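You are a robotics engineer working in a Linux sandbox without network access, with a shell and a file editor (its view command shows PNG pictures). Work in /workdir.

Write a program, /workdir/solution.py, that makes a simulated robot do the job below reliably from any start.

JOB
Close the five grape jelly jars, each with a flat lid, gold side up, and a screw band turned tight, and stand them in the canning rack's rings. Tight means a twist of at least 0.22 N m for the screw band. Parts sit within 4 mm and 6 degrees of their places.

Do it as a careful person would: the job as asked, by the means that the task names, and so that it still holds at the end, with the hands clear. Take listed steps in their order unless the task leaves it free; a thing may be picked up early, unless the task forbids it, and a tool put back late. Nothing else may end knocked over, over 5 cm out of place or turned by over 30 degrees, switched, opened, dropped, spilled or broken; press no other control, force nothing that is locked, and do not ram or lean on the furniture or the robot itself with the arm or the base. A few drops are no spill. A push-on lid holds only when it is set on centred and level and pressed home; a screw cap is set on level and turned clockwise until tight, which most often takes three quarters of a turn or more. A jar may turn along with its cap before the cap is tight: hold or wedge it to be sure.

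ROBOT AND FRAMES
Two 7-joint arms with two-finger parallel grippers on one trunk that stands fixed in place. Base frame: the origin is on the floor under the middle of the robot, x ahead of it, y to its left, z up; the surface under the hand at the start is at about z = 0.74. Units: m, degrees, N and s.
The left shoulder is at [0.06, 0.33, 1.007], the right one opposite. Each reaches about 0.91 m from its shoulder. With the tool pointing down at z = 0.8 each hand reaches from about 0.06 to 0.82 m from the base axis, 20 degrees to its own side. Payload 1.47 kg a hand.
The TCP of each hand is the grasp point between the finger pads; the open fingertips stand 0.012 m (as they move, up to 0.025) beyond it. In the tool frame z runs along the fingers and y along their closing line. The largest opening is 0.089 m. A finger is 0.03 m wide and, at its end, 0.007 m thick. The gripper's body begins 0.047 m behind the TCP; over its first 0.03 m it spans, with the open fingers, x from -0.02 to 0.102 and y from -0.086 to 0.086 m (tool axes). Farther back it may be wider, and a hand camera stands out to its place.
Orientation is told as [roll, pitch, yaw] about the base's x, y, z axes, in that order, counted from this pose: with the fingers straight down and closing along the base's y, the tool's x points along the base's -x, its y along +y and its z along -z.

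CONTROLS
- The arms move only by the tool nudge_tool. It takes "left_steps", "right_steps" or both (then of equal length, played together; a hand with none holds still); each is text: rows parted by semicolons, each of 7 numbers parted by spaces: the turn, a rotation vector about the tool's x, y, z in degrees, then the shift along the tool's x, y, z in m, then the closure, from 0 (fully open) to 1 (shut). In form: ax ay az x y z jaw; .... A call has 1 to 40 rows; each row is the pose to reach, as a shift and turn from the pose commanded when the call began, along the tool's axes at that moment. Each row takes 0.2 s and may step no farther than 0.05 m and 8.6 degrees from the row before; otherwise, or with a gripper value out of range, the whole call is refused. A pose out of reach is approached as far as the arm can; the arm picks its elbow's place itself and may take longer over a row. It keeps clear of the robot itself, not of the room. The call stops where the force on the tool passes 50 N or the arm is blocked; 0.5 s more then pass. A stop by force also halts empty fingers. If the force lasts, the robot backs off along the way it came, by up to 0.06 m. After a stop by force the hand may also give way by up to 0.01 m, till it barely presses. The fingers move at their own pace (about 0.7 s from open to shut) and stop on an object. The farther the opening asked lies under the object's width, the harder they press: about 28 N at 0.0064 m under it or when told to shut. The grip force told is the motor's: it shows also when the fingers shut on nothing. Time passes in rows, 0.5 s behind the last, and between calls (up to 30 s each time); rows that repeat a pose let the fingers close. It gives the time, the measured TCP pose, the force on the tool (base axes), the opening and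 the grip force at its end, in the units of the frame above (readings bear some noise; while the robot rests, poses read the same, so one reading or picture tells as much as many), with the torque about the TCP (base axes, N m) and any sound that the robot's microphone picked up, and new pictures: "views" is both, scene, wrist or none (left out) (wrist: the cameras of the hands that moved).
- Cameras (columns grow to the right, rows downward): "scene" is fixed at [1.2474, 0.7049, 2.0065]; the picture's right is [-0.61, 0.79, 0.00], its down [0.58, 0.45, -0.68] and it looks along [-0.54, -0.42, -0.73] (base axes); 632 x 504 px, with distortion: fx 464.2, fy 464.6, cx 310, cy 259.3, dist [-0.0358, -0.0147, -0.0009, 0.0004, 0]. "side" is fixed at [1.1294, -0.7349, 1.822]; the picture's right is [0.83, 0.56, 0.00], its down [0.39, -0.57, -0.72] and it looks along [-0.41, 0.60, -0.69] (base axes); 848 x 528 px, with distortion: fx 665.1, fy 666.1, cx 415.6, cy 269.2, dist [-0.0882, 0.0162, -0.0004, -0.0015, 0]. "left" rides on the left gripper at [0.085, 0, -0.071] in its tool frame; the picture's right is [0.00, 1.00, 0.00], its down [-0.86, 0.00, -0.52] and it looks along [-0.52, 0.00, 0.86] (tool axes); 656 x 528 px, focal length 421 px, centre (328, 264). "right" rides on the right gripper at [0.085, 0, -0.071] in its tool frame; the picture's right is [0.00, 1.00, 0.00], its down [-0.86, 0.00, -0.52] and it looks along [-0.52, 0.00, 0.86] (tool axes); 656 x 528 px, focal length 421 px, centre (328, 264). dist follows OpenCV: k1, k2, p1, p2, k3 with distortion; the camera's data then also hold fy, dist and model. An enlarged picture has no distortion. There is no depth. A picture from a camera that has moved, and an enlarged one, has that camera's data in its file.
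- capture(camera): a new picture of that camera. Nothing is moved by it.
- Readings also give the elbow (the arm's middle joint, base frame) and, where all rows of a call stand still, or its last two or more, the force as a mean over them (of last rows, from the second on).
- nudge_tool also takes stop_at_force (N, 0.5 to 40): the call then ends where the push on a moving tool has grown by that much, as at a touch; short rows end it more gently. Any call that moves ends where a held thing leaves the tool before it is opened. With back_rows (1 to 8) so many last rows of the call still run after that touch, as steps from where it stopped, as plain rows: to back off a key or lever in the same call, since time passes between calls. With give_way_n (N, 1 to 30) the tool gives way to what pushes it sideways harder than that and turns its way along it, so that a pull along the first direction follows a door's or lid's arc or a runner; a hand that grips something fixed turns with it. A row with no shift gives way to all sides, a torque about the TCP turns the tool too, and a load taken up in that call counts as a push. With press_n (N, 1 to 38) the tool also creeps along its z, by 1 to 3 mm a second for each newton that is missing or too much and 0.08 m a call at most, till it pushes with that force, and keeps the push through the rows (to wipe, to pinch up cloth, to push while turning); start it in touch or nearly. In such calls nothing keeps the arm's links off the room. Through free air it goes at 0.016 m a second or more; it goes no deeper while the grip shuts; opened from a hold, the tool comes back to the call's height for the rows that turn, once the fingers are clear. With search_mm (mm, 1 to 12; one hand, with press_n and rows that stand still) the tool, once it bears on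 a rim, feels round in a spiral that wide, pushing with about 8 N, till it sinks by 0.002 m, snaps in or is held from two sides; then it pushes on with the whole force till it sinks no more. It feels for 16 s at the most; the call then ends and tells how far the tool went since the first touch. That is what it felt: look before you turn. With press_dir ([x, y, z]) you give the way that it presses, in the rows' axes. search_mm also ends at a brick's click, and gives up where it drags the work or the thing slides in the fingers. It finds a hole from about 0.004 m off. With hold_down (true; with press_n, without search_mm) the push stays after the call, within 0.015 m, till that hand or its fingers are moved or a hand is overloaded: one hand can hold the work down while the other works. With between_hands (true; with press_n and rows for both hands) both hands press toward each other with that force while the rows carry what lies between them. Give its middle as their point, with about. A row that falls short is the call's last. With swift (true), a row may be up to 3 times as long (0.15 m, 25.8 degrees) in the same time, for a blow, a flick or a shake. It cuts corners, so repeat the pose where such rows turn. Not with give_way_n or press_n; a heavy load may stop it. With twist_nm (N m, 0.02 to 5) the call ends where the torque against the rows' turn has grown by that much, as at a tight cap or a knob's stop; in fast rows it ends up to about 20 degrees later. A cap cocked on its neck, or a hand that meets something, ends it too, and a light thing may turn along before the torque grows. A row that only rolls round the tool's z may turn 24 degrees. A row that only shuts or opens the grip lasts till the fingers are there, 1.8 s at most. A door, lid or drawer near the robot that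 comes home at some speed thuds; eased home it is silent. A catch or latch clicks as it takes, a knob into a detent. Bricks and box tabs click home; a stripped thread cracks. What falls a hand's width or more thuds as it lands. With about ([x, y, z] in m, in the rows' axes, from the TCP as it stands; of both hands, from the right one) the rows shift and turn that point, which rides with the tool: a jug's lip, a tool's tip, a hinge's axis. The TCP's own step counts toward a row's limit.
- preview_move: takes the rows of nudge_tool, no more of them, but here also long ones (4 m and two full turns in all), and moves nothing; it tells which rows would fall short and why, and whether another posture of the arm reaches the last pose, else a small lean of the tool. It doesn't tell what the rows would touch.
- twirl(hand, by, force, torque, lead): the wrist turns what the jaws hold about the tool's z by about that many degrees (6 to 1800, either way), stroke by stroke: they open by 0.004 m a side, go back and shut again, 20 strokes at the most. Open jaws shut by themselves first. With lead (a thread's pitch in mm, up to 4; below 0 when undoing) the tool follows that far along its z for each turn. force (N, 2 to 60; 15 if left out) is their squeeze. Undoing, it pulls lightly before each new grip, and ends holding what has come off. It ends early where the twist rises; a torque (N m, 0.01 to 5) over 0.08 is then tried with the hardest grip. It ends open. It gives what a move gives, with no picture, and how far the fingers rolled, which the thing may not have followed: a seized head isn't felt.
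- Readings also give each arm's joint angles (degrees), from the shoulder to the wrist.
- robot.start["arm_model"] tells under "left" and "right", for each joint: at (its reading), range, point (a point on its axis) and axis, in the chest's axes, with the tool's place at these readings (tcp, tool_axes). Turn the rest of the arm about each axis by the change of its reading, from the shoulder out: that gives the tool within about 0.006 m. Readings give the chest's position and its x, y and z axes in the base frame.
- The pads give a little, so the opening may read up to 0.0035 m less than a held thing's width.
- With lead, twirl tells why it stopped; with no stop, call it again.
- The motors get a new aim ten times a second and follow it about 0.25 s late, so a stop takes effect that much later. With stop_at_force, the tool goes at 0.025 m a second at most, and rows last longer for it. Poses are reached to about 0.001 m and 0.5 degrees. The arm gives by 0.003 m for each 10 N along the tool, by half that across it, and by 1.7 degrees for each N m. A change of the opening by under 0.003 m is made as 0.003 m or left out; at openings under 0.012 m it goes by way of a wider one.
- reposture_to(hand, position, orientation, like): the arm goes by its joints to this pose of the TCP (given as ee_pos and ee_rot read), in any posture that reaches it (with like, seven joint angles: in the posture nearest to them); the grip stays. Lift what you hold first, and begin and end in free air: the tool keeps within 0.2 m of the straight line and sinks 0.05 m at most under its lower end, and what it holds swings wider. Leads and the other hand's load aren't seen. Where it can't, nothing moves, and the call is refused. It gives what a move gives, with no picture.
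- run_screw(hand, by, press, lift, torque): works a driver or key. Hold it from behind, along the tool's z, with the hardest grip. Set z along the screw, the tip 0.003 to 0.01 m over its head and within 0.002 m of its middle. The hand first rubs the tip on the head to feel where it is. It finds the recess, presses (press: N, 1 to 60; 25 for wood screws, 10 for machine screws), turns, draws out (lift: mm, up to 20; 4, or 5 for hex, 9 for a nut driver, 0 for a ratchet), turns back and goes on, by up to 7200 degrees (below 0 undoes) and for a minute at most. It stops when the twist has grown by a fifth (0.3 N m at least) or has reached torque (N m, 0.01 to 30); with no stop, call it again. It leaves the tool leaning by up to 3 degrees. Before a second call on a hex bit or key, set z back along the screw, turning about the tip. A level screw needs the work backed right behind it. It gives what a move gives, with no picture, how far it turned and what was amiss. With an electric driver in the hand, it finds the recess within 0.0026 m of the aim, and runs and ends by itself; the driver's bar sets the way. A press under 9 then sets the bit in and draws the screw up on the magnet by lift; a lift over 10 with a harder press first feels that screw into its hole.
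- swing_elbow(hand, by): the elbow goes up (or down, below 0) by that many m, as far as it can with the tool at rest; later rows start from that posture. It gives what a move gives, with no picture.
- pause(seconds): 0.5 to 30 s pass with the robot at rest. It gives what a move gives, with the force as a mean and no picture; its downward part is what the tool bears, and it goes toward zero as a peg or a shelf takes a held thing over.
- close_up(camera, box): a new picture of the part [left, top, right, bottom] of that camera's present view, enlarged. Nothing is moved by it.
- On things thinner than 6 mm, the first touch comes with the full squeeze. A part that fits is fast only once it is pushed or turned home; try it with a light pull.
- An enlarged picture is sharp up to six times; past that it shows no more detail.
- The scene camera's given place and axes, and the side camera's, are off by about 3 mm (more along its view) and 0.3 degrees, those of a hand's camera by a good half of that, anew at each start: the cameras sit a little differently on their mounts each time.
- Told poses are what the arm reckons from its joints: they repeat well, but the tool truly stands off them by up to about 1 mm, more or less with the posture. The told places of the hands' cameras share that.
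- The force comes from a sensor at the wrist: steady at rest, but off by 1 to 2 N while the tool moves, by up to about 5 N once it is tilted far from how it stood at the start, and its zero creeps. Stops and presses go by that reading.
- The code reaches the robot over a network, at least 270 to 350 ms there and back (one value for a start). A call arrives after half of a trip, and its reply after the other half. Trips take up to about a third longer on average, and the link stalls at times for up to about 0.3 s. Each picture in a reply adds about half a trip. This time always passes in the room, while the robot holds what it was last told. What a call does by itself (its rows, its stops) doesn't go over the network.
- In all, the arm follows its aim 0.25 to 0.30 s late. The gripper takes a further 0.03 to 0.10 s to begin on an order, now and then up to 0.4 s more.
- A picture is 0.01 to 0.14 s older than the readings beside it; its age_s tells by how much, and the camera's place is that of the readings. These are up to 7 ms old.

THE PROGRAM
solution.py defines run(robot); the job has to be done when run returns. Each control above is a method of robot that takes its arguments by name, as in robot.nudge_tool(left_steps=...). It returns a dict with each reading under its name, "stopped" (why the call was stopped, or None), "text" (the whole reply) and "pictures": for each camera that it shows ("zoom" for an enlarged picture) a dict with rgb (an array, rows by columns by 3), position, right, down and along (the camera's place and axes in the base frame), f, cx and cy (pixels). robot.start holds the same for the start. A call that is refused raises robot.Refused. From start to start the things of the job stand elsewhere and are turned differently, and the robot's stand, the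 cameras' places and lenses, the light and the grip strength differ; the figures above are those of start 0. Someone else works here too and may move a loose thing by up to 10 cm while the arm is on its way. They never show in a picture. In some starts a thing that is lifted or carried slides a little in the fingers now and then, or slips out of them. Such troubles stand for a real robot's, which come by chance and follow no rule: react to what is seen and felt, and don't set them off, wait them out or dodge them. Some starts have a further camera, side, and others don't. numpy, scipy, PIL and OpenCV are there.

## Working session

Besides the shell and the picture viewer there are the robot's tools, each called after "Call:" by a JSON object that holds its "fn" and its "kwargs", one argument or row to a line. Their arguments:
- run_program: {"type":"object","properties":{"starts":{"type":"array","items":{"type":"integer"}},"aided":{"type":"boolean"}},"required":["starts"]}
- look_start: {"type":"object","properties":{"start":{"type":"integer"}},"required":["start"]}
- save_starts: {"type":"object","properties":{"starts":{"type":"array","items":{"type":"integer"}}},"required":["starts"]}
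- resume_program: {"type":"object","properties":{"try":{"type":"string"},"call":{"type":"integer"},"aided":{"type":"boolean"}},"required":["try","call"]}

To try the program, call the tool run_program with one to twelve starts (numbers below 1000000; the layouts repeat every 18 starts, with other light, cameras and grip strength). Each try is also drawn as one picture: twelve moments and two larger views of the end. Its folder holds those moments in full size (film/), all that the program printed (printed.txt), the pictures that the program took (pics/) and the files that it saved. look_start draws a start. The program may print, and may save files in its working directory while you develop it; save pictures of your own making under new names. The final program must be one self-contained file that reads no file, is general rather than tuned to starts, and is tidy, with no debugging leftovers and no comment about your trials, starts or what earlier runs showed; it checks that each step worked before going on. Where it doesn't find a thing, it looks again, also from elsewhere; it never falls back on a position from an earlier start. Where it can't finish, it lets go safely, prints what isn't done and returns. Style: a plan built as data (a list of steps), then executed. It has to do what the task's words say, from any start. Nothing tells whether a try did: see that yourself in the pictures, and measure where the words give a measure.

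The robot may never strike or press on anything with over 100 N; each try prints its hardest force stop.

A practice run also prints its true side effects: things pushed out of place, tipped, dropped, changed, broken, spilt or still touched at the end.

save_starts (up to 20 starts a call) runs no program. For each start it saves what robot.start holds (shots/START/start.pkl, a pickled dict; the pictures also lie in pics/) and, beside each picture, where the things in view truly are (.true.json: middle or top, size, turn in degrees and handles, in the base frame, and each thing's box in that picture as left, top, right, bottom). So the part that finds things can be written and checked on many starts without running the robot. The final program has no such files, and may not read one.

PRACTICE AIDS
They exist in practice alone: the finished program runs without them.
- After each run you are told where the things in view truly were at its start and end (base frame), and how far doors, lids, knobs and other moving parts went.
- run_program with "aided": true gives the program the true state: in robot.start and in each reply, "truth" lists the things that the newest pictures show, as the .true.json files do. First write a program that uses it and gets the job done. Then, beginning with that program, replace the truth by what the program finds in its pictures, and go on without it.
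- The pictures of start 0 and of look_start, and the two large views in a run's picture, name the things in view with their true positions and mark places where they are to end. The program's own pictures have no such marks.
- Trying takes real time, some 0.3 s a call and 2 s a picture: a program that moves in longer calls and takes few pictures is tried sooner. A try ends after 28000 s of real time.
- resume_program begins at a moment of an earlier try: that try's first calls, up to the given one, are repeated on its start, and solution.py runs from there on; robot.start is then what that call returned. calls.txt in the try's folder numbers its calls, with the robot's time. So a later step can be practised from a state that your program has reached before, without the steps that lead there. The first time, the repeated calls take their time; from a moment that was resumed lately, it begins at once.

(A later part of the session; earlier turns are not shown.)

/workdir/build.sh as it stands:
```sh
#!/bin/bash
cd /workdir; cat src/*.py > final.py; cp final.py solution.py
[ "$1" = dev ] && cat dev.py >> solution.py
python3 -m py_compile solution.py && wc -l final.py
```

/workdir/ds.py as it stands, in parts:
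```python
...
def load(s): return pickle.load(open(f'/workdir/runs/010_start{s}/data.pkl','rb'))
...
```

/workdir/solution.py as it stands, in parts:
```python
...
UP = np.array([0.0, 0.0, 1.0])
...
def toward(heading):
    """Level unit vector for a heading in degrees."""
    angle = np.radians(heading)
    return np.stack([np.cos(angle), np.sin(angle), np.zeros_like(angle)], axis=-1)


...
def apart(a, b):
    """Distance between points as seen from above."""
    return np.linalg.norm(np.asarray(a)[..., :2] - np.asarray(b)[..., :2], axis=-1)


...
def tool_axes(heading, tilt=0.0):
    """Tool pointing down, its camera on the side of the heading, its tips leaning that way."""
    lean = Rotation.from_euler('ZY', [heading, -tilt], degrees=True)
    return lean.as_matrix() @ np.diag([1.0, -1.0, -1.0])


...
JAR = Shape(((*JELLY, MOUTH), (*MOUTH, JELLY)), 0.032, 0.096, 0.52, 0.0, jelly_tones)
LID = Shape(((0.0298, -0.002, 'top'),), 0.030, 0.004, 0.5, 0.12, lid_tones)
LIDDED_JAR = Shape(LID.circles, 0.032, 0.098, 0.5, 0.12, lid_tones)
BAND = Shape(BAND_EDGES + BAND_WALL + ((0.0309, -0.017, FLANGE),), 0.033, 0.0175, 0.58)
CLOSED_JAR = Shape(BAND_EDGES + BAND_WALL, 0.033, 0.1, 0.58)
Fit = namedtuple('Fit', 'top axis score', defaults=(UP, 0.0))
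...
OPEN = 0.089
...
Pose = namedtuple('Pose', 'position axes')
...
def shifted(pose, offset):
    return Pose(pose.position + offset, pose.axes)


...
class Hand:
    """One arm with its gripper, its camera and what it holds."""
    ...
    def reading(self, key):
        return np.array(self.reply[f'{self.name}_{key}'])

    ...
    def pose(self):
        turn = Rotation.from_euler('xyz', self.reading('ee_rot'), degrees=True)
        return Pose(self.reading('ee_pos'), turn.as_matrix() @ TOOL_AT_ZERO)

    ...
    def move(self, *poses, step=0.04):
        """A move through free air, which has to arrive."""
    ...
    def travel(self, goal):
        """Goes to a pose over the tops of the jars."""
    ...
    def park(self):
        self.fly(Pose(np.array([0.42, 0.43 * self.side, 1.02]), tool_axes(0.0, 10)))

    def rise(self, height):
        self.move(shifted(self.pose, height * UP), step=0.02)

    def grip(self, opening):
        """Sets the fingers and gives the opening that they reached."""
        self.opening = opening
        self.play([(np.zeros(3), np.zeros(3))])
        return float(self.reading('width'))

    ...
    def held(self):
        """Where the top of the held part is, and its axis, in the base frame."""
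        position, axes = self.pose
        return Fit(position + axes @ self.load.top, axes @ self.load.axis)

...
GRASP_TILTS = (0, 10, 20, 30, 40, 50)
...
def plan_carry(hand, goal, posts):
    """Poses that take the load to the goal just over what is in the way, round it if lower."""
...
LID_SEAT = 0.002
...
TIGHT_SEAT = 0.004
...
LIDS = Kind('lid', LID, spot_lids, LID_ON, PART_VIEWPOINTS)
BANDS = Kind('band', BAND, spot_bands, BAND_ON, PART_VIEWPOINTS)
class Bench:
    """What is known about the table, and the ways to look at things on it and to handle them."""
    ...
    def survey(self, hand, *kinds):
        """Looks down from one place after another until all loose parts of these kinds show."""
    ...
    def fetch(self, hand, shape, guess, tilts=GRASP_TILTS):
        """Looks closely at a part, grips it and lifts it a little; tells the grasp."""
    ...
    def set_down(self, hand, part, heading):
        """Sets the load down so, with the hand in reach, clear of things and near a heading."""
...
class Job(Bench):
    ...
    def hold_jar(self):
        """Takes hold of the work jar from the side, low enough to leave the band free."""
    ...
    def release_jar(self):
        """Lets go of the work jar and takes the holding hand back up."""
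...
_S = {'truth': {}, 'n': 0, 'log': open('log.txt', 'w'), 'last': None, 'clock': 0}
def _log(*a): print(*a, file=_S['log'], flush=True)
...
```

```bash
cd /workdir && cat > faults.py <<'E'


# ======== development: fault injection (not part of the final program) ========
_KEYS = [0.4866, 0.4639, 0.4433, 0.3935, 0.4794, 0.4288, 0.4596, 0.4352, 0.4233, 0.4927, 0.4144, 0.4381, 0.5192, 0.3736, 0.4674, 0.4415, 0.3678, 0.4445]
_F = {'armed': None}
def _truth(job, tag):
    job.left.robot.capture(camera='scene')
    _log('   TRUTH', tag, [(t['name'][-4:], t['centre'], t['tilt']) for t in _S['last'] if t['tilt'] > 2 or t['centre'][2] < 0.755 or t['centre'][0] < 0.56 and abs(t['centre'][1] - 0.12) < 0.13])
def _keep(job, f):
    homes, sp, jar = dict(job.homes), list(job.spurned), job.jar
    f(); job.homes, job.spurned, job.jar = homes, sp, jar
    _truth(job, 'after fault')
def move_jar(shape, d):
    def f(job):
        def g():
            seat = {JAR: 0, LIDDED_JAR: LID_SEAT, CLOSED_JAR: TIGHT_SEAT}[shape]
            job.right.park()
            top = job.jar.top + seat * UP
            gr = job.fetch(job.left, shape, Fit(top)); job.jar = None
            job.set_down(job.left, Fit(top + [*d, 0]), gr.heading); job.left.park()
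        _keep(job, g)
    return f
def slide_jar(d):
    def f(job):
        def g():
            job.hold_jar(); h = job.right
            h.move(shifted(h.pose, [0, 0, 0.003])); h.move(shifted(h.pose, [*d, 0]), step=0.01); h.move(shifted(h.pose, [0, 0, -0.003])); job.release_jar()
        _keep(job, g)
    return f
def move_lids(*zs):
    def f(job):
        def g():
            h = job.right; job.survey(h, LIDS, BANDS)
            lids = sorted(job.loose[LIDS], key=lambda p: apart(p.top, job.jar.top))
            far = max(p.top[0] for p in lids); low = min(p.top[1] for p in lids)
            for lid, z in zip(lids, zs):
                gr = job.fetch(h, LID, lid); job.loose[LIDS] = [p for p in job.loose[LIDS] if p is not lid]
                to = np.array([*z[0](lid.top, far, low), z[1]]); job.set_down(h, Fit(to), gr.heading)
                _F.setdefault('want', []).append(to)
        _keep(job, g)
    return f
def arm(**k):
    def f(job): _F['armed'] = k
    return f
_pick = Bench.pick
def _pk(s, hand, kind, near):
    if kind is LIDS and _F.get('want'):
        near = _F['want'][0]
        g = _pick(s, hand, kind, near); _F['want'].pop(0); return g
    return _pick(s, hand, kind, near)
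Bench.pick = _pk
_carry, _take, _lower, _fetch = Hand.carry, Hand.take, Hand.lower, Bench.fetch
def _cy(h, goal, posts):
    a = _F['armed']
    if a and 'drop' in a and h.load and h.load.shape is a['drop']:
        _F['armed'] = None
        poses = plan_carry(h, goal, posts); n = int(len(poses) * a['share'])
        if n: h.move(*poses[:n], step=0.025)
        _log('   FAULT drop from', h.held().top.round(3)); op = h.opening
        h.grip(float(h.reading('width')) + 0.012); h.robot.pause(seconds=1.5); h.opening = op; _truth(_F['job'], 'after drop')
    return _carry(h, goal, posts)
def _tk(h, shape, part, pose):
    a = _F['armed']
    if a and 'slide' in a and shape is a['slide']:
        _F['armed'] = None; _log('   FAULT slide', a['by'], a['turn'])
        R = Rotation.from_rotvec(np.radians(a['turn']) * pose.axes[:, 1]).as_matrix(); d = pose.axes @ a['by']
        part = Fit(pose.position + d + R @ (part.top - pose.position), R @ part.axis); pose = Pose(pose.position + d, R @ pose.axes)
    return _take(h, shape, part, pose)
def _lw(h, pose, past, force=3.0):
    a = _F['armed']
    if a and 'miss' in a and h.load and h.load.shape is a['miss']:
        _F['armed'] = None; _log('   FAULT miss'); pose = shifted(pose, a['by']); h.move(shifted(h.pose, a['by']))
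        if a.get('blind'): _lower(h, pose, past, force); return 0.0
    return _lower(h, pose, past, force)
def _ft(s, hand, shape, guess, tilts=GRASP_TILTS):
    a = _F['armed']
    if a and 'rack' in a and shape is CLOSED_JAR:
        _F['armed'] = None; _log('   FAULT rack'); hand.grip(0.0); c = s.rack.centre + 0.01 * toward(s.rack.heading)
        hand.travel(Pose(c + 0.09 * UP, tool_axes(0.0))); hand.move(Pose(c + 0.05 * UP, tool_axes(0.0)), step=0.005)
        hand.move(shifted(hand.pose, a['rack']), step=0.005); hand.rise(0.08); hand.grip(OPEN); _truth(s, 'after push'); _log([t for t in _S['last'] if 'rack' in t['name']][0]['centre'])
    return _fetch(s, hand, shape, guess, tilts)
Hand.carry, Hand.take, Hand.lower, Bench.fetch = _cy, _tk, _lw, _ft
def _make_plan2(job, inner=make_plan):
    _F['job'] = job
    start = int(np.argmin(np.abs(np.array(_KEYS) - job.left.reading('ee_pos')[0])))
    faults = dict(FAULTS[start]); _log('faults for', start, list(faults))
    def wrap(st):
        def act():
            f = faults.pop((st.jar, st.title.split()[0]), None)
            if f: _log('== FAULT before', st.title, 'call', _S['n']); f(job)
            return st.action()
        return st._replace(action=act)
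    last = max(k[0] for k in FAULTS[start])
    return [wrap(s) for s in inner(job) if (s.jar or 0) <= last and (s.title != 'check the rack' or last == 5)]
make_plan = _make_plan2
E
cat > f1.py <<'E'
FAULTS = {
 0: {(1,'lay'): arm(drop=LID, share=0.0), (2,'lay'): arm(drop=LID, share=0.5)},
 1: {(1,'set'): arm(drop=BAND, share=0.0), (2,'set'): arm(drop=BAND, share=0.5)},
 2: {(1,'lay'): move_jar(JAR, (0.0, 0.06)), (2,'set'): move_jar(LIDDED_JAR, (0.005, 0.07))},
 3: {(1,'tighten'): slide_jar((0.0, 0.05)), (2,'stand'): move_jar(CLOSED_JAR, (0.01, 0.06))},
 5: {(1,'stand'): arm(rack=[0.06, 0.0, 0]), (2,'stand'): arm(drop=CLOSED_JAR, share=0.0)},
 6: {(1,'lay'): move_lids((lambda p, far, low: (far, p[1] + 0.03), 0.752), (lambda p, far, low: (0.62, low - 0.11), 0.744)), (2,'set'): arm(slide=BAND, by=[0.006,0,0], turn=10)},
 8: {(1,'bring'): arm(drop=JAR, share=0.5), (2,'stand'): arm(drop=CLOSED_JAR, share=0.6)},
 9: {(1,'lay'): arm(slide=LID, by=[0,0,0.005], turn=0), (1,'bring'): arm(slide=JAR, by=[0.005,0,-0.005], turn=10), (2,'lay'): arm(slide=LID, by=[0.004,0,0], turn=-10), (2,'stand'): arm(slide=CLOSED_JAR, by=[0.005,0,-0.004], turn=10)},
 10: {(1,'lay'): arm(miss=LID, by=np.array([0.006,0.003,0])), (2,'set'): arm(miss=BAND, by=np.array([0.003,0.002,0]), blind=1)},
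 13: {(1,'lay'): arm(drop=LID, share=0.95), (2,'set'): arm(drop=BAND, share=0.95)},
 14: {(1,'centre'): move_jar(LIDDED_JAR, (0.0, 0.025)), (2,'tighten'): slide_jar((0.0, 0.011))},
 16: {(1,'stand'): arm(drop=CLOSED_JAR, share=1.0), (2,'lay'): arm(miss=LID, by=np.array([0.0,0.014,0]))},
}
E
./build.sh dev; cat faults.py f1.py >> solution.py; python3 -m py_compile solution.py && python3 -c "import solution" && rm -f log.txt
```

```text
1444 final.py
```

Call:
{"fn": "run_program", "kwargs": {
  "starts": [0,1,2,3,5,6,8,9,10,13,14,16],
  "aided": true
}}

```text
start 0: the program ran to its end; ended at 944 s after 426 calls; force stops 0; side effects: none; picture: runs/020_start0/film.png
truly, at the start (base frame, m): canning rack middle [0.669, 0.177, 0.771], turned -92.0 degrees; grape jelly jar middle [0.499, 0.5, 0.796], turned 160.0 degrees; flat lid middle [0.67, -0.005, 0.758], turned -90.0 degrees; grape jelly jar middle [0.59, 0.371, 0.796], turned 11.0 degrees; flat lid middle [0.67, -0.095, 0.758], turned -90.0 degrees; grape jelly jar middle [0.61, 0.47, 0.796], turned -90.0 degrees; flat lid middle [0.67, -0.185, 0.758], turned -90.0 degrees; grape jelly jar middle [0.729, 0.579, 0.796], turned -150.0 degrees; flat lid middle [0.751, -0.05, 0.758], turned -90.0 degrees; grape jelly jar middle [0.688, 0.39, 0.796], turned -98.0 degrees; flat lid middle [0.751, -0.14, 0.758], turned -90.0 degrees; screw band middle [0.508, -0.005, 0.757], turned -90.0 degrees; screw band middle [0.508, -0.095, 0.757], turned -90.0 degrees; screw band middle [0.508, -0.185, 0.757], turned -90.0 degrees; screw band middle [0.588, -0.05, 0.757], turned -90.0 degrees; screw band middle [0.588, -0.18, 0.757], turned 177.0 degrees
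truly, at the end (base frame, m): canning rack middle [0.669, 0.177, 0.771], turned -92.0 degrees; grape jelly jar middle [0.499, 0.5, 0.796], turned 160.0 degrees; flat lid middle [0.744, 0.174, 0.841], turned -47.0 degrees; grape jelly jar middle [0.744, 0.174, 0.793], turned -27.0 degrees; flat lid middle [0.693, 0.248, 0.841], turned -87.0 degrees; grape jelly jar middle [0.61, 0.47, 0.796], turned -90.0 degrees; flat lid middle [0.677, -0.187, 0.758], turned -91.0 degrees; grape jelly jar middle [0.729, 0.579, 0.796], turned -150.0 degrees; flat lid middle [0.761, -0.054, 0.758], turned -91.0 degrees; grape jelly jar middle [0.693, 0.249, 0.793], turned -162.0 degrees; flat lid middle [0.759, -0.144, 0.758], turned -91.0 degrees; screw band middle [0.744, 0.174, 0.836], turned 67.0 degrees; screw band middle [0.517, -0.094, 0.757], turned -91.0 degrees; screw band middle [0.515, -0.184, 0.757], turned -91.0 degrees; screw band middle [0.693, 0.249, 0.836], turned -63.0 degrees; screw band middle [0.595, -0.18, 0.757], turned 175.0 degrees
Setback at "lay a lid on jar 1": something slipped in the right hand
Setback at "lay a lid on jar 2": something slipped in the right hand
Setback at "lay a lid on jar 2": the right fingers did not close on their part
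All five jars are closed tight and stand in the rack.
calls 426 clock 943.5 real 1934

start 1: the program ran to its end; ended at 788 s after 363 calls; force stops 0; side effects: none; picture: runs/020_start1/film.png
truly, at the start (base frame, m): canning rack middle [0.648, 0.135, 0.771], turned -10.0 degrees; grape jelly jar middle [0.451, 0.438, 0.796], turned 6.0 degrees; flat lid middle [0.62, -0.055, 0.758], turned -90.0 degrees; grape jelly jar middle [0.482, 0.34, 0.796], turned -81.0 degrees; flat lid middle [0.62, -0.145, 0.758], turned -90.0 degrees; grape jelly jar middle [0.56, 0.42, 0.796], turned -90.0 degrees; flat lid middle [0.62, -0.235, 0.758], turned -90.0 degrees; grape jelly jar middle [0.63, 0.518, 0.796], turned -27.0 degrees; flat lid middle [0.701, -0.1, 0.758], turned -90.0 degrees; grape jelly jar middle [0.622, 0.325, 0.796], turned 69.0 degrees; flat lid middle [0.701, -0.19, 0.758], turned -90.0 degrees; screw band middle [0.458, -0.055, 0.757], turned -90.0 degrees; screw band middle [0.458, -0.145, 0.757], turned -90.0 degrees; screw band middle [0.458, -0.235, 0.757], turned -90.0 degrees; screw band middle [0.538, -0.1, 0.757], turned -90.0 degrees; screw band middle [0.538, -0.19, 0.757], turned -90.0 degrees
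truly, at the end (base frame, m): canning rack middle [0.648, 0.135, 0.771], turned -10.0 degrees; grape jelly jar middle [0.451, 0.438, 0.796], turned 6.0 degrees; flat lid middle [0.722, 0.144, 0.841], turned -42.0 degrees; grape jelly jar middle [0.723, 0.144, 0.793], turned -79.0 degrees; flat lid middle [0.681, 0.067, 0.841], turned 59.0 degrees; grape jelly jar middle [0.56, 0.42, 0.796], turned -90.0 degrees; flat lid middle [0.62, -0.235, 0.758], turned -90.0 degrees; grape jelly jar middle [0.63, 0.518, 0.796], turned -27.0 degrees; flat lid middle [0.701, -0.1, 0.758], turned -90.0 degrees; grape jelly jar middle [0.681, 0.067, 0.793], turned 93.0 degrees; flat lid middle [0.701, -0.19, 0.758], turned -90.0 degrees; screw band middle [0.723, 0.144, 0.836], turned -92.0 degrees; screw band middle [0.458, -0.145, 0.757], turned -90.0 degrees; screw band middle [0.458, -0.235, 0.757], turned -90.0 degrees; screw band middle [0.681, 0.067, 0.836], turned 24.0 degrees; screw band middle [0.538, -0.19, 0.757], turned -90.0 degrees
Setback at "set a band on jar 1": something slipped in the right hand
Setback at "set a band on jar 2": something slipped in the right hand
All five jars are closed tight and stand in the rack.
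calls 363 clock 786.9 real 1500

start 2: the program ran to its end; ended at 304 s after 146 calls; force stops 0; side effects: none; picture: runs/020_start2/film.png
truly, at the start (base frame, m): canning rack middle [0.629, 0.041, 0.771], turned 84.0 degrees; grape jelly jar middle [0.497, 0.416, 0.796], turned 73.0 degrees; flat lid middle [0.62, -0.153, 0.758], turned -89.0 degrees; grape jelly jar middle [0.467, 0.249, 0.796], turned 88.0 degrees; flat lid middle [0.621, -0.243, 0.758], turned -89.0 degrees; grape jelly jar middle [0.56, 0.32, 0.796], turned -90.0 degrees; flat lid middle [0.622, -0.333, 0.758], turned -89.0 degrees; grape jelly jar middle [0.672, 0.425, 0.796], turned 160.0 degrees; flat lid middle [0.701, -0.198, 0.758], turned -89.0 degrees; grape jelly jar middle [0.638, 0.24, 0.796], turned -98.0 degrees; flat lid middle [0.702, -0.288, 0.758], turned -89.0 degrees; screw band middle [0.458, -0.155, 0.757], turned -89.0 degrees; screw band middle [0.459, -0.245, 0.757], turned -89.0 degrees; screw band middle [0.46, -0.335, 0.757], turned -89.0 degrees; screw band middle [0.538, -0.199, 0.757], turned -89.0 degrees; screw band middle [0.539, -0.289, 0.757], turned -89.0 degrees
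truly, at the end (base frame, m): canning rack middle [0.629, 0.041, 0.771], turned 84.0 degrees; grape jelly jar middle [0.497, 0.416, 0.796], turned 73.0 degrees; flat lid middle [0.621, -0.153, 0.758], turned -90.0 degrees; grape jelly jar middle [0.457, 0.139, 0.788], turned 78.0 degrees; flat lid middle [0.621, -0.243, 0.758], turned -89.0 degrees; grape jelly jar middle [0.56, 0.32, 0.796], turned -90.0 degrees; flat lid middle [0.622, -0.333, 0.758], turned -89.0 degrees; grape jelly jar middle [0.672, 0.425, 0.796], turned 160.0 degrees; flat lid middle [0.701, -0.198, 0.758], turned -89.0 degrees; grape jelly jar middle [0.638, 0.24, 0.796], turned -98.0 degrees; flat lid middle [0.702, -0.288, 0.758], turned -89.0 degrees; screw band middle [0.458, -0.155, 0.757], turned -89.0 degrees; screw band middle [0.459, -0.245, 0.757], turned -89.0 degrees; screw band middle [0.46, -0.335, 0.757], turned -89.0 degrees; screw band middle [0.538, -0.199, 0.757], turned -89.0 degrees; screw band middle [0.539, -0.289, 0.757], turned -89.0 degrees
Setback at "lay a lid on jar 1": the jar is not to be seen as it was left
Setback at "lay a lid on jar 1": the left hand did not reach its aim
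Setback at "lay a lid on jar 1": the left hand did not reach its aim
Setback at "lay a lid on jar 1": the left hand did not reach its aim
Setback at "lay a lid on jar 1": the left hand did not reach its aim
Setback at "lay a lid on jar 1": the left hand did not reach its aim
Not done: lay a lid on jar 1; centre the lid of jar 1; set a band on jar 1; tighten the band of jar 1; stand jar 1 in the rack; bring jar 2 to the work place; lay a lid on jar 2; centre the lid of jar 2; set a band on jar 2; tighten the band of jar 2; stand jar 2 in the rack; take the hands clear
calls 146 clock 303.6 real 429

start 3: the program ran to its end; ended at 343 s after 158 calls; force stops 0; side effects: none; picture: runs/020_start3/film.png
truly, at the start (base frame, m): canning rack middle [0.661, 0.201, 0.771], turned 4.0 degrees; grape jelly jar middle [0.609, 0.573, 0.796], turned -51.0 degrees; flat lid middle [0.67, -0.005, 0.758], turned -90.0 degrees; grape jelly jar middle [0.532, 0.39, 0.796], turned -81.0 degrees; flat lid middle [0.67, -0.095, 0.758], turned -90.0 degrees; grape jelly jar middle [0.61, 0.47, 0.796], turned -90.0 degrees; flat lid middle [0.67, -0.185, 0.758], turned -90.0 degrees; grape jelly jar middle [0.73, 0.482, 0.796], turned -14.0 degrees; flat lid middle [0.751, -0.05, 0.758], turned -90.0 degrees; grape jelly jar middle [0.709, 0.384, 0.796], turned -115.0 degrees; flat lid middle [0.751, -0.14, 0.758], turned -90.0 degrees; screw band middle [0.508, -0.005, 0.757], turned -90.0 degrees; screw band middle [0.508, -0.095, 0.757], turned -90.0 degrees; screw band middle [0.508, -0.185, 0.757], turned -90.0 degrees; screw band middle [0.588, -0.05, 0.757], turned -90.0 degrees; screw band middle [0.588, -0.14, 0.757], turned -90.0 degrees
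truly, at the end (base frame, m): canning rack middle [0.661, 0.201, 0.771], turned 4.0 degrees; grape jelly jar middle [0.609, 0.573, 0.796], turned -51.0 degrees; flat lid middle [0.484, 0.166, 0.836], turned -59.0 degrees; grape jelly jar middle [0.484, 0.166, 0.788], turned -116.0 degrees; flat lid middle [0.67, -0.095, 0.758], turned -90.0 degrees; grape jelly jar middle [0.61, 0.47, 0.796], turned -90.0 degrees; flat lid middle [0.67, -0.185, 0.758], turned -90.0 degrees; grape jelly jar middle [0.73, 0.482, 0.796], turned -14.0 degrees; flat lid middle [0.751, -0.05, 0.758], turned -90.0 degrees; grape jelly jar middle [0.709, 0.384, 0.796], turned -115.0 degrees; flat lid middle [0.751, -0.14, 0.758], turned -90.0 degrees; screw band middle [0.484, 0.166, 0.837], turned 55.0 degrees; screw band middle [0.508, -0.095, 0.757], turned -90.0 degrees; screw band middle [0.508, -0.185, 0.757], turned -90.0 degrees; screw band middle [0.588, -0.05, 0.757], turned -90.0 degrees; screw band middle [0.588, -0.14, 0.757], turned -90.0 degrees
Setback at "tighten the band of jar 1": the jar is not to be seen as it was left
Setback at "tighten the band of jar 1": the left hand did not reach its aim
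Setback at "tighten the band of jar 1": the left hand did not reach its aim
Setback at "tighten the band of jar 1": the left hand did not reach its aim
Setback at "tighten the band of jar 1": the left hand did not reach its aim
Setback at "tighten the band of jar 1": the left hand did not reach its aim
Not done: tighten the band of jar 1; stand jar 1 in the rack; bring jar 2 to the work place; lay a lid on jar 2; centre the lid of jar 2; set a band on jar 2; tighten the band of jar 2; stand jar 2 in the rack; take the hands clear
calls 158 clock 342.4 real 514

start 5: the program ran to its end; ended at 814 s after 363 calls; force stops 0; side effects: none; picture: runs/020_start5/film.png
truly, at the start (base frame, m): canning rack middle [0.683, 0.189, 0.771], turned -91.0 degrees; grape jelly jar middle [0.608, 0.572, 0.796], turned 0.0 degrees; flat lid middle [0.67, -0.005, 0.758], turned -90.0 degrees; grape jelly jar middle [0.558, 0.375, 0.796], turned 143.0 degrees; flat lid middle [0.67, -0.095, 0.758], turned -90.0 degrees; grape jelly jar middle [0.602, 0.471, 0.796], turned -90.0 degrees; flat lid middle [0.67, -0.185, 0.758], turned -90.0 degrees; grape jelly jar middle [0.72, 0.551, 0.796], turned 125.0 degrees; flat lid middle [0.751, -0.05, 0.758], turned -90.0 degrees; grape jelly jar middle [0.696, 0.427, 0.796], turned 2.0 degrees; flat lid middle [0.751, -0.14, 0.758], turned -90.0 degrees; screw band middle [0.508, -0.005, 0.757], turned -90.0 degrees; screw band middle [0.508, -0.095, 0.757], turned -90.0 degrees; screw band middle [0.508, -0.185, 0.757], turned -90.0 degrees; screw band middle [0.588, -0.05, 0.757], turned -90.0 degrees; screw band middle [0.588, -0.14, 0.757], turned -90.0 degrees
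truly, at the end (base frame, m): canning rack middle [0.805, 0.206, 0.771], turned -106.0 degrees; grape jelly jar middle [0.608, 0.572, 0.796], turned 0.0 degrees; flat lid middle [0.877, 0.187, 0.841], turned 4.0 degrees; grape jelly jar middle [0.877, 0.187, 0.793], turned 141.0 degrees; flat lid middle [0.847, 0.27, 0.841], turned -24.0 degrees; grape jelly jar middle [0.847, 0.27, 0.793], turned -148.0 degrees; flat lid middle [0.67, -0.185, 0.758], turned -90.0 degrees; grape jelly jar middle [0.72, 0.551, 0.796], turned 125.0 degrees; flat lid middle [0.751, -0.05, 0.758], turned -90.0 degrees; grape jelly jar middle [0.696, 0.427, 0.796], turned 2.0 degrees; flat lid middle [0.751, -0.14, 0.758], turned -90.0 degrees; screw band middle [0.877, 0.187, 0.836], turned 73.0 degrees; screw band middle [0.508, -0.095, 0.757], turned -90.0 degrees; screw band middle [0.508, -0.185, 0.757], turned -90.0 degrees; screw band middle [0.847, 0.27, 0.836], turned -48.0 degrees; screw band middle [0.588, -0.14, 0.757], turned -90.0 degrees
Setback at "stand jar 1 in the rack": the rack is not where it was seen
Setback at "stand jar 2 in the rack": the rack is not where it was seen
All five jars are closed tight and stand in the rack.
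calls 363 clock 813.0 real 1608

start 6: the program ran to its end; ended at 711 s after 341 calls; force stops 0; side effects: none; picture: runs/020_start6/film.png
truly, at the start (base frame, m): canning rack middle [0.627, 0.188, 0.771], turned -91.0 degrees; grape jelly jar middle [0.458, 0.497, 0.796], turned -15.0 degrees; flat lid middle [0.62, -0.005, 0.758], turned -90.0 degrees; grape jelly jar middle [0.496, 0.371, 0.796], turned -111.0 degrees; flat lid middle [0.62, -0.095, 0.758], turned -90.0 degrees; grape jelly jar middle [0.56, 0.47, 0.796], turned -90.0 degrees; flat lid middle [0.62, -0.185, 0.758], turned -90.0 degrees; grape jelly jar middle [0.699, 0.574, 0.793], turned -52.0 degrees; flat lid middle [0.701, -0.05, 0.758], turned -90.0 degrees; grape jelly jar middle [0.642, 0.379, 0.796], turned -102.0 degrees; flat lid middle [0.701, -0.14, 0.758], turned -90.0 degrees; screw band middle [0.458, -0.005, 0.757], turned -90.0 degrees; screw band middle [0.458, -0.095, 0.757], turned -90.0 degrees; screw band middle [0.458, -0.185, 0.757], turned -90.0 degrees; screw band middle [0.538, -0.05, 0.757], turned -90.0 degrees; screw band middle [0.538, -0.14, 0.757], turned -90.0 degrees
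truly, at the end (base frame, m): canning rack middle [0.627, 0.188, 0.771], turned -91.0 degrees; grape jelly jar middle [0.458, 0.497, 0.796], turned -15.0 degrees; flat lid middle [0.703, 0.187, 0.841], turned -45.0 degrees; grape jelly jar middle [0.703, 0.187, 0.793], turned -130.0 degrees; flat lid middle [0.65, 0.259, 0.841], turned -58.0 degrees; grape jelly jar middle [0.56, 0.47, 0.796], turned -90.0 degrees; flat lid middle [0.62, -0.185, 0.758], turned -90.0 degrees; grape jelly jar middle [0.699, 0.574, 0.793], turned -52.0 degrees; flat lid middle [0.701, -0.05, 0.758], turned -90.0 degrees; grape jelly jar middle [0.65, 0.259, 0.793], turned 156.0 degrees; flat lid middle [0.701, -0.14, 0.758], turned -90.0 degrees; screw band middle [0.703, 0.187, 0.836], turned -106.0 degrees; screw band middle [0.458, -0.095, 0.757], turned -90.0 degrees; screw band middle [0.458, -0.185, 0.757], turned -90.0 degrees; screw band middle [0.65, 0.259, 0.836], turned -80.0 degrees; screw band middle [0.538, -0.14, 0.757], turned -90.0 degrees
Setback at "lay a lid on jar 1": the right hand cannot reach the place
All five jars are closed tight and stand in the rack.
calls 341 clock 710.2 real 1406

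start 8: the program ran to its end; ended at 769 s after 362 calls; force stops 0; side effects: none; picture: runs/020_start8/film.png
truly, at the start (base frame, m): canning rack middle [0.593, 0.098, 0.771], turned -89.0 degrees; grape jelly jar middle [0.458, 0.424, 0.796], turned -135.0 degrees; flat lid middle [0.62, -0.105, 0.758], turned -90.0 degrees; grape jelly jar middle [0.475, 0.302, 0.796], turned 42.0 degrees; flat lid middle [0.62, -0.195, 0.758], turned -90.0 degrees; grape jelly jar middle [0.574, 0.375, 0.796], turned -92.0 degrees; flat lid middle [0.62, -0.285, 0.758], turned -90.0 degrees; grape jelly jar middle [0.654, 0.474, 0.796], turned -96.0 degrees; flat lid middle [0.701, -0.15, 0.758], turned -90.0 degrees; grape jelly jar middle [0.649, 0.292, 0.796], turned -100.0 degrees; flat lid middle [0.701, -0.24, 0.758], turned -90.0 degrees; screw band middle [0.458, -0.105, 0.757], turned -90.0 degrees; screw band middle [0.458, -0.195, 0.757], turned -90.0 degrees; screw band middle [0.458, -0.285, 0.757], turned -90.0 degrees; screw band middle [0.538, -0.15, 0.757], turned -90.0 degrees; screw band middle [0.542, -0.307, 0.757], turned -6.0 degrees
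truly, at the end (base frame, m): canning rack middle [0.593, 0.098, 0.771], turned -89.0 degrees; grape jelly jar middle [0.479, 0.473, 0.796], turned -142.0 degrees; flat lid middle [0.669, 0.098, 0.841], turned -49.0 degrees; grape jelly jar middle [0.669, 0.098, 0.793], turned 65.0 degrees; flat lid middle [0.62, -0.195, 0.758], turned -90.0 degrees; grape jelly jar middle [0.588, 0.409, 0.796], turned -100.0 degrees; flat lid middle [0.62, -0.285, 0.758], turned -90.0 degrees; grape jelly jar middle [0.68, 0.496, 0.796], turned -104.0 degrees; flat lid middle [0.619, 0.027, 0.841], turned -108.0 degrees; grape jelly jar middle [0.619, 0.026, 0.793], turned 165.0 degrees; flat lid middle [0.701, -0.24, 0.758], turned -90.0 degrees; screw band middle [0.669, 0.098, 0.836], turned -99.0 degrees; screw band middle [0.458, -0.195, 0.757], turned -90.0 degrees; screw band middle [0.458, -0.285, 0.757], turned -90.0 degrees; screw band middle [0.619, 0.026, 0.836], turned -88.0 degrees; screw band middle [0.542, -0.307, 0.757], turned -6.0 degrees
Setback at "bring jar 1 to the work place": something is in the way of setting a part down
Setback at "bring jar 1 to the work place": the fingers came down on something
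Setback at "bring jar 1 to the work place": the fingers came down on something
All five jars are closed tight and stand in the rack.
calls 362 clock 768.3 real 1475

start 9: the program ran to its end; ended at 752 s after 362 calls; force stops 0; side effects: none; picture: runs/020_start9/film.png
truly, at the start (base frame, m): canning rack middle [0.716, 0.23, 0.771], turned -89.0 degrees; grape jelly jar middle [0.578, 0.616, 0.796], turned -105.0 degrees; flat lid middle [0.72, 0.045, 0.758], turned -90.0 degrees; grape jelly jar middle [0.562, 0.441, 0.796], turned 165.0 degrees; flat lid middle [0.72, -0.045, 0.758], turned -90.0 degrees; grape jelly jar middle [0.654, 0.535, 0.796], turned -91.0 degrees; flat lid middle [0.72, -0.135, 0.758], turned -90.0 degrees; grape jelly jar middle [0.872, 0.603, 0.788], turned 57.0 degrees; flat lid middle [0.801, 0.0, 0.758], turned -90.0 degrees; grape jelly jar middle [0.746, 0.513, 0.796], turned -2.0 degrees; flat lid middle [0.801, -0.09, 0.758], turned -90.0 degrees; screw band middle [0.547, 0.091, 0.755], turned 9.0 degrees; screw band middle [0.558, -0.045, 0.757], turned -90.0 degrees; screw band middle [0.558, -0.135, 0.757], turned -90.0 degrees; screw band middle [0.638, 0.0, 0.757], turned -90.0 degrees; screw band middle [0.638, -0.09, 0.757], turned -90.0 degrees
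truly, at the end (base frame, m): canning rack middle [0.716, 0.23, 0.771], turned -89.0 degrees; grape jelly jar middle [0.578, 0.616, 0.796], turned -105.0 degrees; flat lid middle [0.792, 0.233, 0.841], turned -50.0 degrees; grape jelly jar middle [0.793, 0.232, 0.793], turned 133.0 degrees; flat lid middle [0.737, 0.302, 0.841], turned -51.0 degrees; grape jelly jar middle [0.737, 0.302, 0.793], turned -166.0 degrees; flat lid middle [0.72, -0.135, 0.758], turned -90.0 degrees; grape jelly jar middle [0.872, 0.603, 0.788], turned 57.0 degrees; flat lid middle [0.801, 0.0, 0.758], turned -90.0 degrees; grape jelly jar middle [0.746, 0.513, 0.796], turned -2.0 degrees; flat lid middle [0.801, -0.09, 0.758], turned -90.0 degrees; screw band middle [0.793, 0.232, 0.836], turned 46.0 degrees; screw band middle [0.558, -0.045, 0.757], turned -90.0 degrees; screw band middle [0.558, -0.135, 0.757], turned -90.0 degrees; screw band middle [0.737, 0.302, 0.836], turned -95.0 degrees; screw band middle [0.638, -0.09, 0.757], turned -90.0 degrees
Setback at "lay a lid on jar 2": the right hand did not reach its aim
Setback at "lay a lid on jar 2": the right hand did not reach its aim
Setback at "lay a lid on jar 2": the right hand did not reach its aim
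Setback at "lay a lid on jar 2": the right hand did not reach its aim
Setback at "lay a lid on jar 2": the right hand did not reach its aim
Setback at "bring jar 2 to the work place": the fingers came down on something
All five jars are closed tight and stand in the rack.
calls 362 clock 751.3 real 1437

start 10: the program ran to its end; ended at 283 s after 132 calls; force stops 0; side effects: none; picture: runs/020_start10/film.png
truly, at the start (base frame, m): canning rack middle [0.688, 0.134, 0.771], turned 85.0 degrees; grape jelly jar middle [0.502, 0.411, 0.796], turned 158.0 degrees; flat lid middle [0.67, -0.055, 0.758], turned -90.0 degrees; grape jelly jar middle [0.605, 0.382, 0.796], turned 68.0 degrees; flat lid middle [0.67, -0.145, 0.758], turned -90.0 degrees; grape jelly jar middle [0.638, 0.477, 0.796], turned -101.0 degrees; flat lid middle [0.67, -0.235, 0.758], turned -90.0 degrees; grape jelly jar middle [0.742, 0.49, 0.796], turned -61.0 degrees; flat lid middle [0.751, -0.1, 0.758], turned -90.0 degrees; grape jelly jar middle [0.7, 0.384, 0.796], turned -109.0 degrees; flat lid middle [0.751, -0.19, 0.758], turned -90.0 degrees; screw band middle [0.508, -0.055, 0.757], turned -90.0 degrees; screw band middle [0.508, -0.145, 0.757], turned -90.0 degrees; screw band middle [0.508, -0.235, 0.757], turned -90.0 degrees; screw band middle [0.588, -0.1, 0.757], turned -90.0 degrees; screw band middle [0.588, -0.19, 0.757], turned -90.0 degrees
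truly, at the end (base frame, m): canning rack middle [0.688, 0.134, 0.771], turned 85.0 degrees; grape jelly jar middle [0.502, 0.411, 0.796], turned 158.0 degrees; flat lid middle [0.486, 0.132, 0.838], turned -49.0 degrees; grape jelly jar middle [0.489, 0.119, 0.788], turned 14.0 degrees; flat lid middle [0.67, -0.145, 0.758], turned -90.0 degrees; grape jelly jar middle [0.638, 0.477, 0.796], turned -101.0 degrees; flat lid middle [0.67, -0.235, 0.758], turned -90.0 degrees; grape jelly jar middle [0.742, 0.49, 0.796], turned -61.0 degrees; flat lid middle [0.751, -0.1, 0.758], turned -90.0 degrees; grape jelly jar middle [0.7, 0.384, 0.796], turned -109.0 degrees; flat lid middle [0.751, -0.19, 0.758], turned -90.0 degrees; screw band middle [0.483, 0.14, 0.838], turned 37.0 degrees; screw band middle [0.508, -0.145, 0.757], turned -90.0 degrees; screw band middle [0.508, -0.235, 0.757], turned -90.0 degrees; screw band middle [0.588, -0.1, 0.757], turned -90.0 degrees; screw band middle [0.588, -0.19, 0.757], turned -90.0 degrees
Setback at "set a band on jar 1": the band does not sit on the neck
Setback at "set a band on jar 1": the left hand did not reach its aim
Setback at "set a band on jar 1": the left hand did not reach its aim
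Setback at "set a band on jar 1": the left hand did not reach its aim
Setback at "set a band on jar 1": the left hand did not reach its aim
Setback at "set a band on jar 1": the left hand did not reach its aim
The hands could not be taken clear: the left hand did not reach its aim
Not done: set a band on jar 1; tighten the band of jar 1; stand jar 1 in the rack; bring jar 2 to the work place; lay a lid on jar 2; centre the lid of jar 2; set a band on jar 2; tighten the band of jar 2; stand jar 2 in the rack; take the hands clear
calls 132 clock 282.1 real 449

start 13: the program ran to its end; ended at 721 s after 352 calls; force stops 0; side effects: none; picture: runs/020_start13/film.png
truly, at the start (base frame, m): canning rack middle [0.733, 0.235, 0.771], turned -9.0 degrees; grape jelly jar middle [0.54, 0.62, 0.796], turned -114.0 degrees; flat lid middle [0.67, 0.045, 0.758], turned -90.0 degrees; grape jelly jar middle [0.524, 0.439, 0.796], turned 58.0 degrees; flat lid middle [0.67, -0.045, 0.758], turned -90.0 degrees; grape jelly jar middle [0.603, 0.528, 0.796], turned -100.0 degrees; flat lid middle [0.67, -0.135, 0.758], turned -90.0 degrees; grape jelly jar middle [0.727, 0.588, 0.796], turned 167.0 degrees; flat lid middle [0.751, 0.0, 0.758], turned -90.0 degrees; grape jelly jar middle [0.689, 0.462, 0.796], turned 135.0 degrees; flat lid middle [0.751, -0.09, 0.758], turned -90.0 degrees; screw band middle [0.53, 0.11, 0.753], turned 93.0 degrees; screw band middle [0.508, -0.045, 0.757], turned -90.0 degrees; screw band middle [0.517, -0.183, 0.755], turned -113.0 degrees; screw band middle [0.588, 0.0, 0.757], turned -90.0 degrees; screw band middle [0.588, -0.09, 0.757], turned -90.0 degrees
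truly, at the end (base frame, m): canning rack middle [0.733, 0.235, 0.771], turned -9.0 degrees; grape jelly jar middle [0.54, 0.62, 0.796], turned -114.0 degrees; flat lid middle [0.471, 0.08, 0.75], turned -111.0 degrees; grape jelly jar middle [0.485, 0.197, 0.788], turned 38.0 degrees; flat lid middle [0.67, -0.045, 0.758], turned -90.0 degrees; grape jelly jar middle [0.603, 0.528, 0.796], turned -100.0 degrees; flat lid middle [0.67, -0.135, 0.758], turned -90.0 degrees; grape jelly jar middle [0.727, 0.588, 0.796], turned 167.0 degrees; flat lid middle [0.751, 0.0, 0.758], turned -90.0 degrees; grape jelly jar middle [0.689, 0.462, 0.796], turned 135.0 degrees; flat lid middle [0.751, -0.09, 0.758], turned -90.0 degrees; screw band middle [0.53, 0.11, 0.753], turned 94.0 degrees; screw band middle [0.508, -0.045, 0.757], turned -90.0 degrees; screw band middle [0.517, -0.183, 0.755], turned -113.0 degrees; screw band middle [0.588, 0.0, 0.757], turned -90.0 degrees; screw band middle [0.588, -0.09, 0.757], turned -90.0 degrees
Setback at "lay a lid on jar 1": something slipped in the right hand
Setback at "lay a lid on jar 1": the right fingers did not close on their part
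Setback at "lay a lid on jar 1": the fingers came down on something
Setback at "bring jar 1 to the work place": the left fingers did not close on their part
Setback at "lay a lid on jar 1": the fingers came down on something
Setback at "lay a lid on jar 1": the fingers came down on something
Setback at "lay a lid on jar 1": the fingers came down on something
Not done: lay a lid on jar 1; centre the lid of jar 1; set a band on jar 1; tighten the band of jar 1; stand jar 1 in the rack; bring jar 2 to the work place; lay a lid on jar 2; centre the lid of jar 2; set a band on jar 2; tighten the band of jar 2; stand jar 2 in the rack; take the hands clear
calls 352 clock 719.9 real 999

start 14: the program ran to its end; ended at 216 s after 99 calls; force stops 0; side effects: none; picture: runs/020_start14/film.png
truly, at the start (base frame, m): canning rack middle [0.603, 0.148, 0.771], turned -96.0 degrees; grape jelly jar middle [0.508, 0.51, 0.796], turned 160.0 degrees; flat lid middle [0.67, -0.055, 0.758], turned -90.0 degrees; grape jelly jar middle [0.527, 0.363, 0.796], turned -86.0 degrees; flat lid middle [0.67, -0.145, 0.758], turned -90.0 degrees; grape jelly jar middle [0.611, 0.437, 0.796], turned -95.0 degrees; flat lid middle [0.67, -0.235, 0.758], turned -90.0 degrees; grape jelly jar middle [0.696, 0.51, 0.796], turned -75.0 degrees; flat lid middle [0.751, -0.1, 0.758], turned -90.0 degrees; grape jelly jar middle [0.616, 0.333, 0.796], turned 179.0 degrees; flat lid middle [0.751, -0.19, 0.758], turned -90.0 degrees; screw band middle [0.508, -0.055, 0.757], turned -90.0 degrees; screw band middle [0.508, -0.145, 0.757], turned -90.0 degrees; screw band middle [0.508, -0.235, 0.757], turned -90.0 degrees; screw band middle [0.588, -0.1, 0.757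], turned -90.0 degrees; screw band middle [0.588, -0.19, 0.757], turned -90.0 degrees
truly, at the end (base frame, m): canning rack middle [0.603, 0.148, 0.771], turned -96.0 degrees; grape jelly jar middle [0.508, 0.51, 0.796], turned 160.0 degrees; flat lid middle [0.464, 0.057, 0.837], turned -11.0 degrees; grape jelly jar middle [0.527, 0.363, 0.796], turned -86.0 degrees; flat lid middle [0.67, -0.145, 0.758], turned -90.0 degrees; grape jelly jar middle [0.611, 0.437, 0.796], turned -95.0 degrees; flat lid middle [0.67, -0.235, 0.758], turned -90.0 degrees; grape jelly jar middle [0.696, 0.51, 0.796], turned -75.0 degrees; flat lid middle [0.751, -0.1, 0.758], turned -90.0 degrees; grape jelly jar middle [0.465, 0.062, 0.788], turned -83.0 degrees; flat lid middle [0.751, -0.19, 0.758], turned -90.0 degrees; screw band middle [0.508, -0.055, 0.757], turned -90.0 degrees; screw band middle [0.508, -0.145, 0.757], turned -90.0 degrees; screw band middle [0.508, -0.235, 0.757], turned -90.0 degrees; screw band middle [0.588, -0.1, 0.757], turned -90.0 degrees; screw band middle [0.588, -0.19, 0.757], turned -90.0 degrees
Setback at "centre the lid of jar 1": something slipped in the left hand
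olution.py", line 1614, in act
    return st.action()
           ~~~~~~~~~^^
  File "solution.py", line 1514, in act
    _log('==', st.title, 'call', _S['n'], 'real', round(_time.time() - _S['t0']), 'in calls', round(_S.get('tc', 0))); return st.action()
                                                                                                                              ~~~~~~~~~^^
  File "solution.py", line 1118, in centre_lid
    axes = tool_axes(hand.bearing(self.jar.top) + turn)
                                  ^^^^^^^^^^^^
AttributeError: 'NoneType' object has no attribute 'top'

calls 99 clock 215.8 real 337

start 16: the program ran to its end; ended at 916 s after 426 calls; force stops 0; side effects: none; picture: runs/020_start16/film.png
truly, at the start (base frame, m): canning rack middle [0.605, 0.175, 0.771], turned -91.0 degrees; grape jelly jar middle [0.482, 0.55, 0.796], turned -104.0 degrees; flat lid middle [0.62, -0.005, 0.758], turned -90.0 degrees; grape jelly jar middle [0.482, 0.39, 0.796], turned -81.0 degrees; flat lid middle [0.62, -0.095, 0.758], turned -90.0 degrees; grape jelly jar middle [0.56, 0.47, 0.796], turned -90.0 degrees; flat lid middle [0.62, -0.185, 0.758], turned -90.0 degrees; grape jelly jar middle [0.638, 0.55, 0.796], turned -70.0 degrees; flat lid middle [0.701, -0.05, 0.758], turned -90.0 degrees; grape jelly jar middle [0.66, 0.373, 0.796], turned 150.0 degrees; flat lid middle [0.701, -0.14, 0.758], turned -90.0 degrees; screw band middle [0.458, -0.005, 0.757], turned -90.0 degrees; screw band middle [0.458, -0.095, 0.757], turned -90.0 degrees; screw band middle [0.502, -0.222, 0.757], turned -173.0 degrees; screw band middle [0.538, -0.05, 0.757], turned -90.0 degrees; screw band middle [0.538, -0.14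, 0.757], turned -90.0 degrees
truly, at the end (base frame, m): canning rack middle [0.605, 0.175, 0.771], turned -91.0 degrees; grape jelly jar middle [0.482, 0.55, 0.796], turned -104.0 degrees; flat lid middle [0.679, 0.174, 0.841], turned -43.0 degrees; grape jelly jar middle [0.678, 0.174, 0.793], turned -105.0 degrees; flat lid middle [0.63, 0.245, 0.841], turned -49.0 degrees; grape jelly jar middle [0.56, 0.47, 0.796], turned -90.0 degrees; flat lid middle [0.62, -0.185, 0.758], turned -90.0 degrees; grape jelly jar middle [0.638, 0.55, 0.796], turned -70.0 degrees; flat lid middle [0.701, -0.05, 0.758], turned -90.0 degrees; grape jelly jar middle [0.63, 0.246, 0.793], turned 93.0 degrees; flat lid middle [0.701, -0.14, 0.758], turned -90.0 degrees; screw band middle [0.678, 0.174, 0.836], turned -95.0 degrees; screw band middle [0.458, -0.095, 0.757], turned -90.0 degrees; screw band middle [0.502, -0.222, 0.757], turned -174.0 degrees; screw band middle [0.63, 0.246, 0.836], turned -78.0 degrees; screw band middle [0.538, -0.14, 0.757], turned -90.0 degrees
Setback at "stand jar 1 in the rack": something slipped in the left hand
Setback at "lay a lid on jar 2": the lid does not lie on the jar
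Setback at "centre the lid of jar 2": the right fingers did not close on their part
Setback at "centre the lid of jar 2": the right fingers did not close on their part
Setback at "centre the lid of jar 2": the right fingers did not close on their part
All five jars are closed tight and stand in the rack.
calls 426 clock 915.5 real 1669
```

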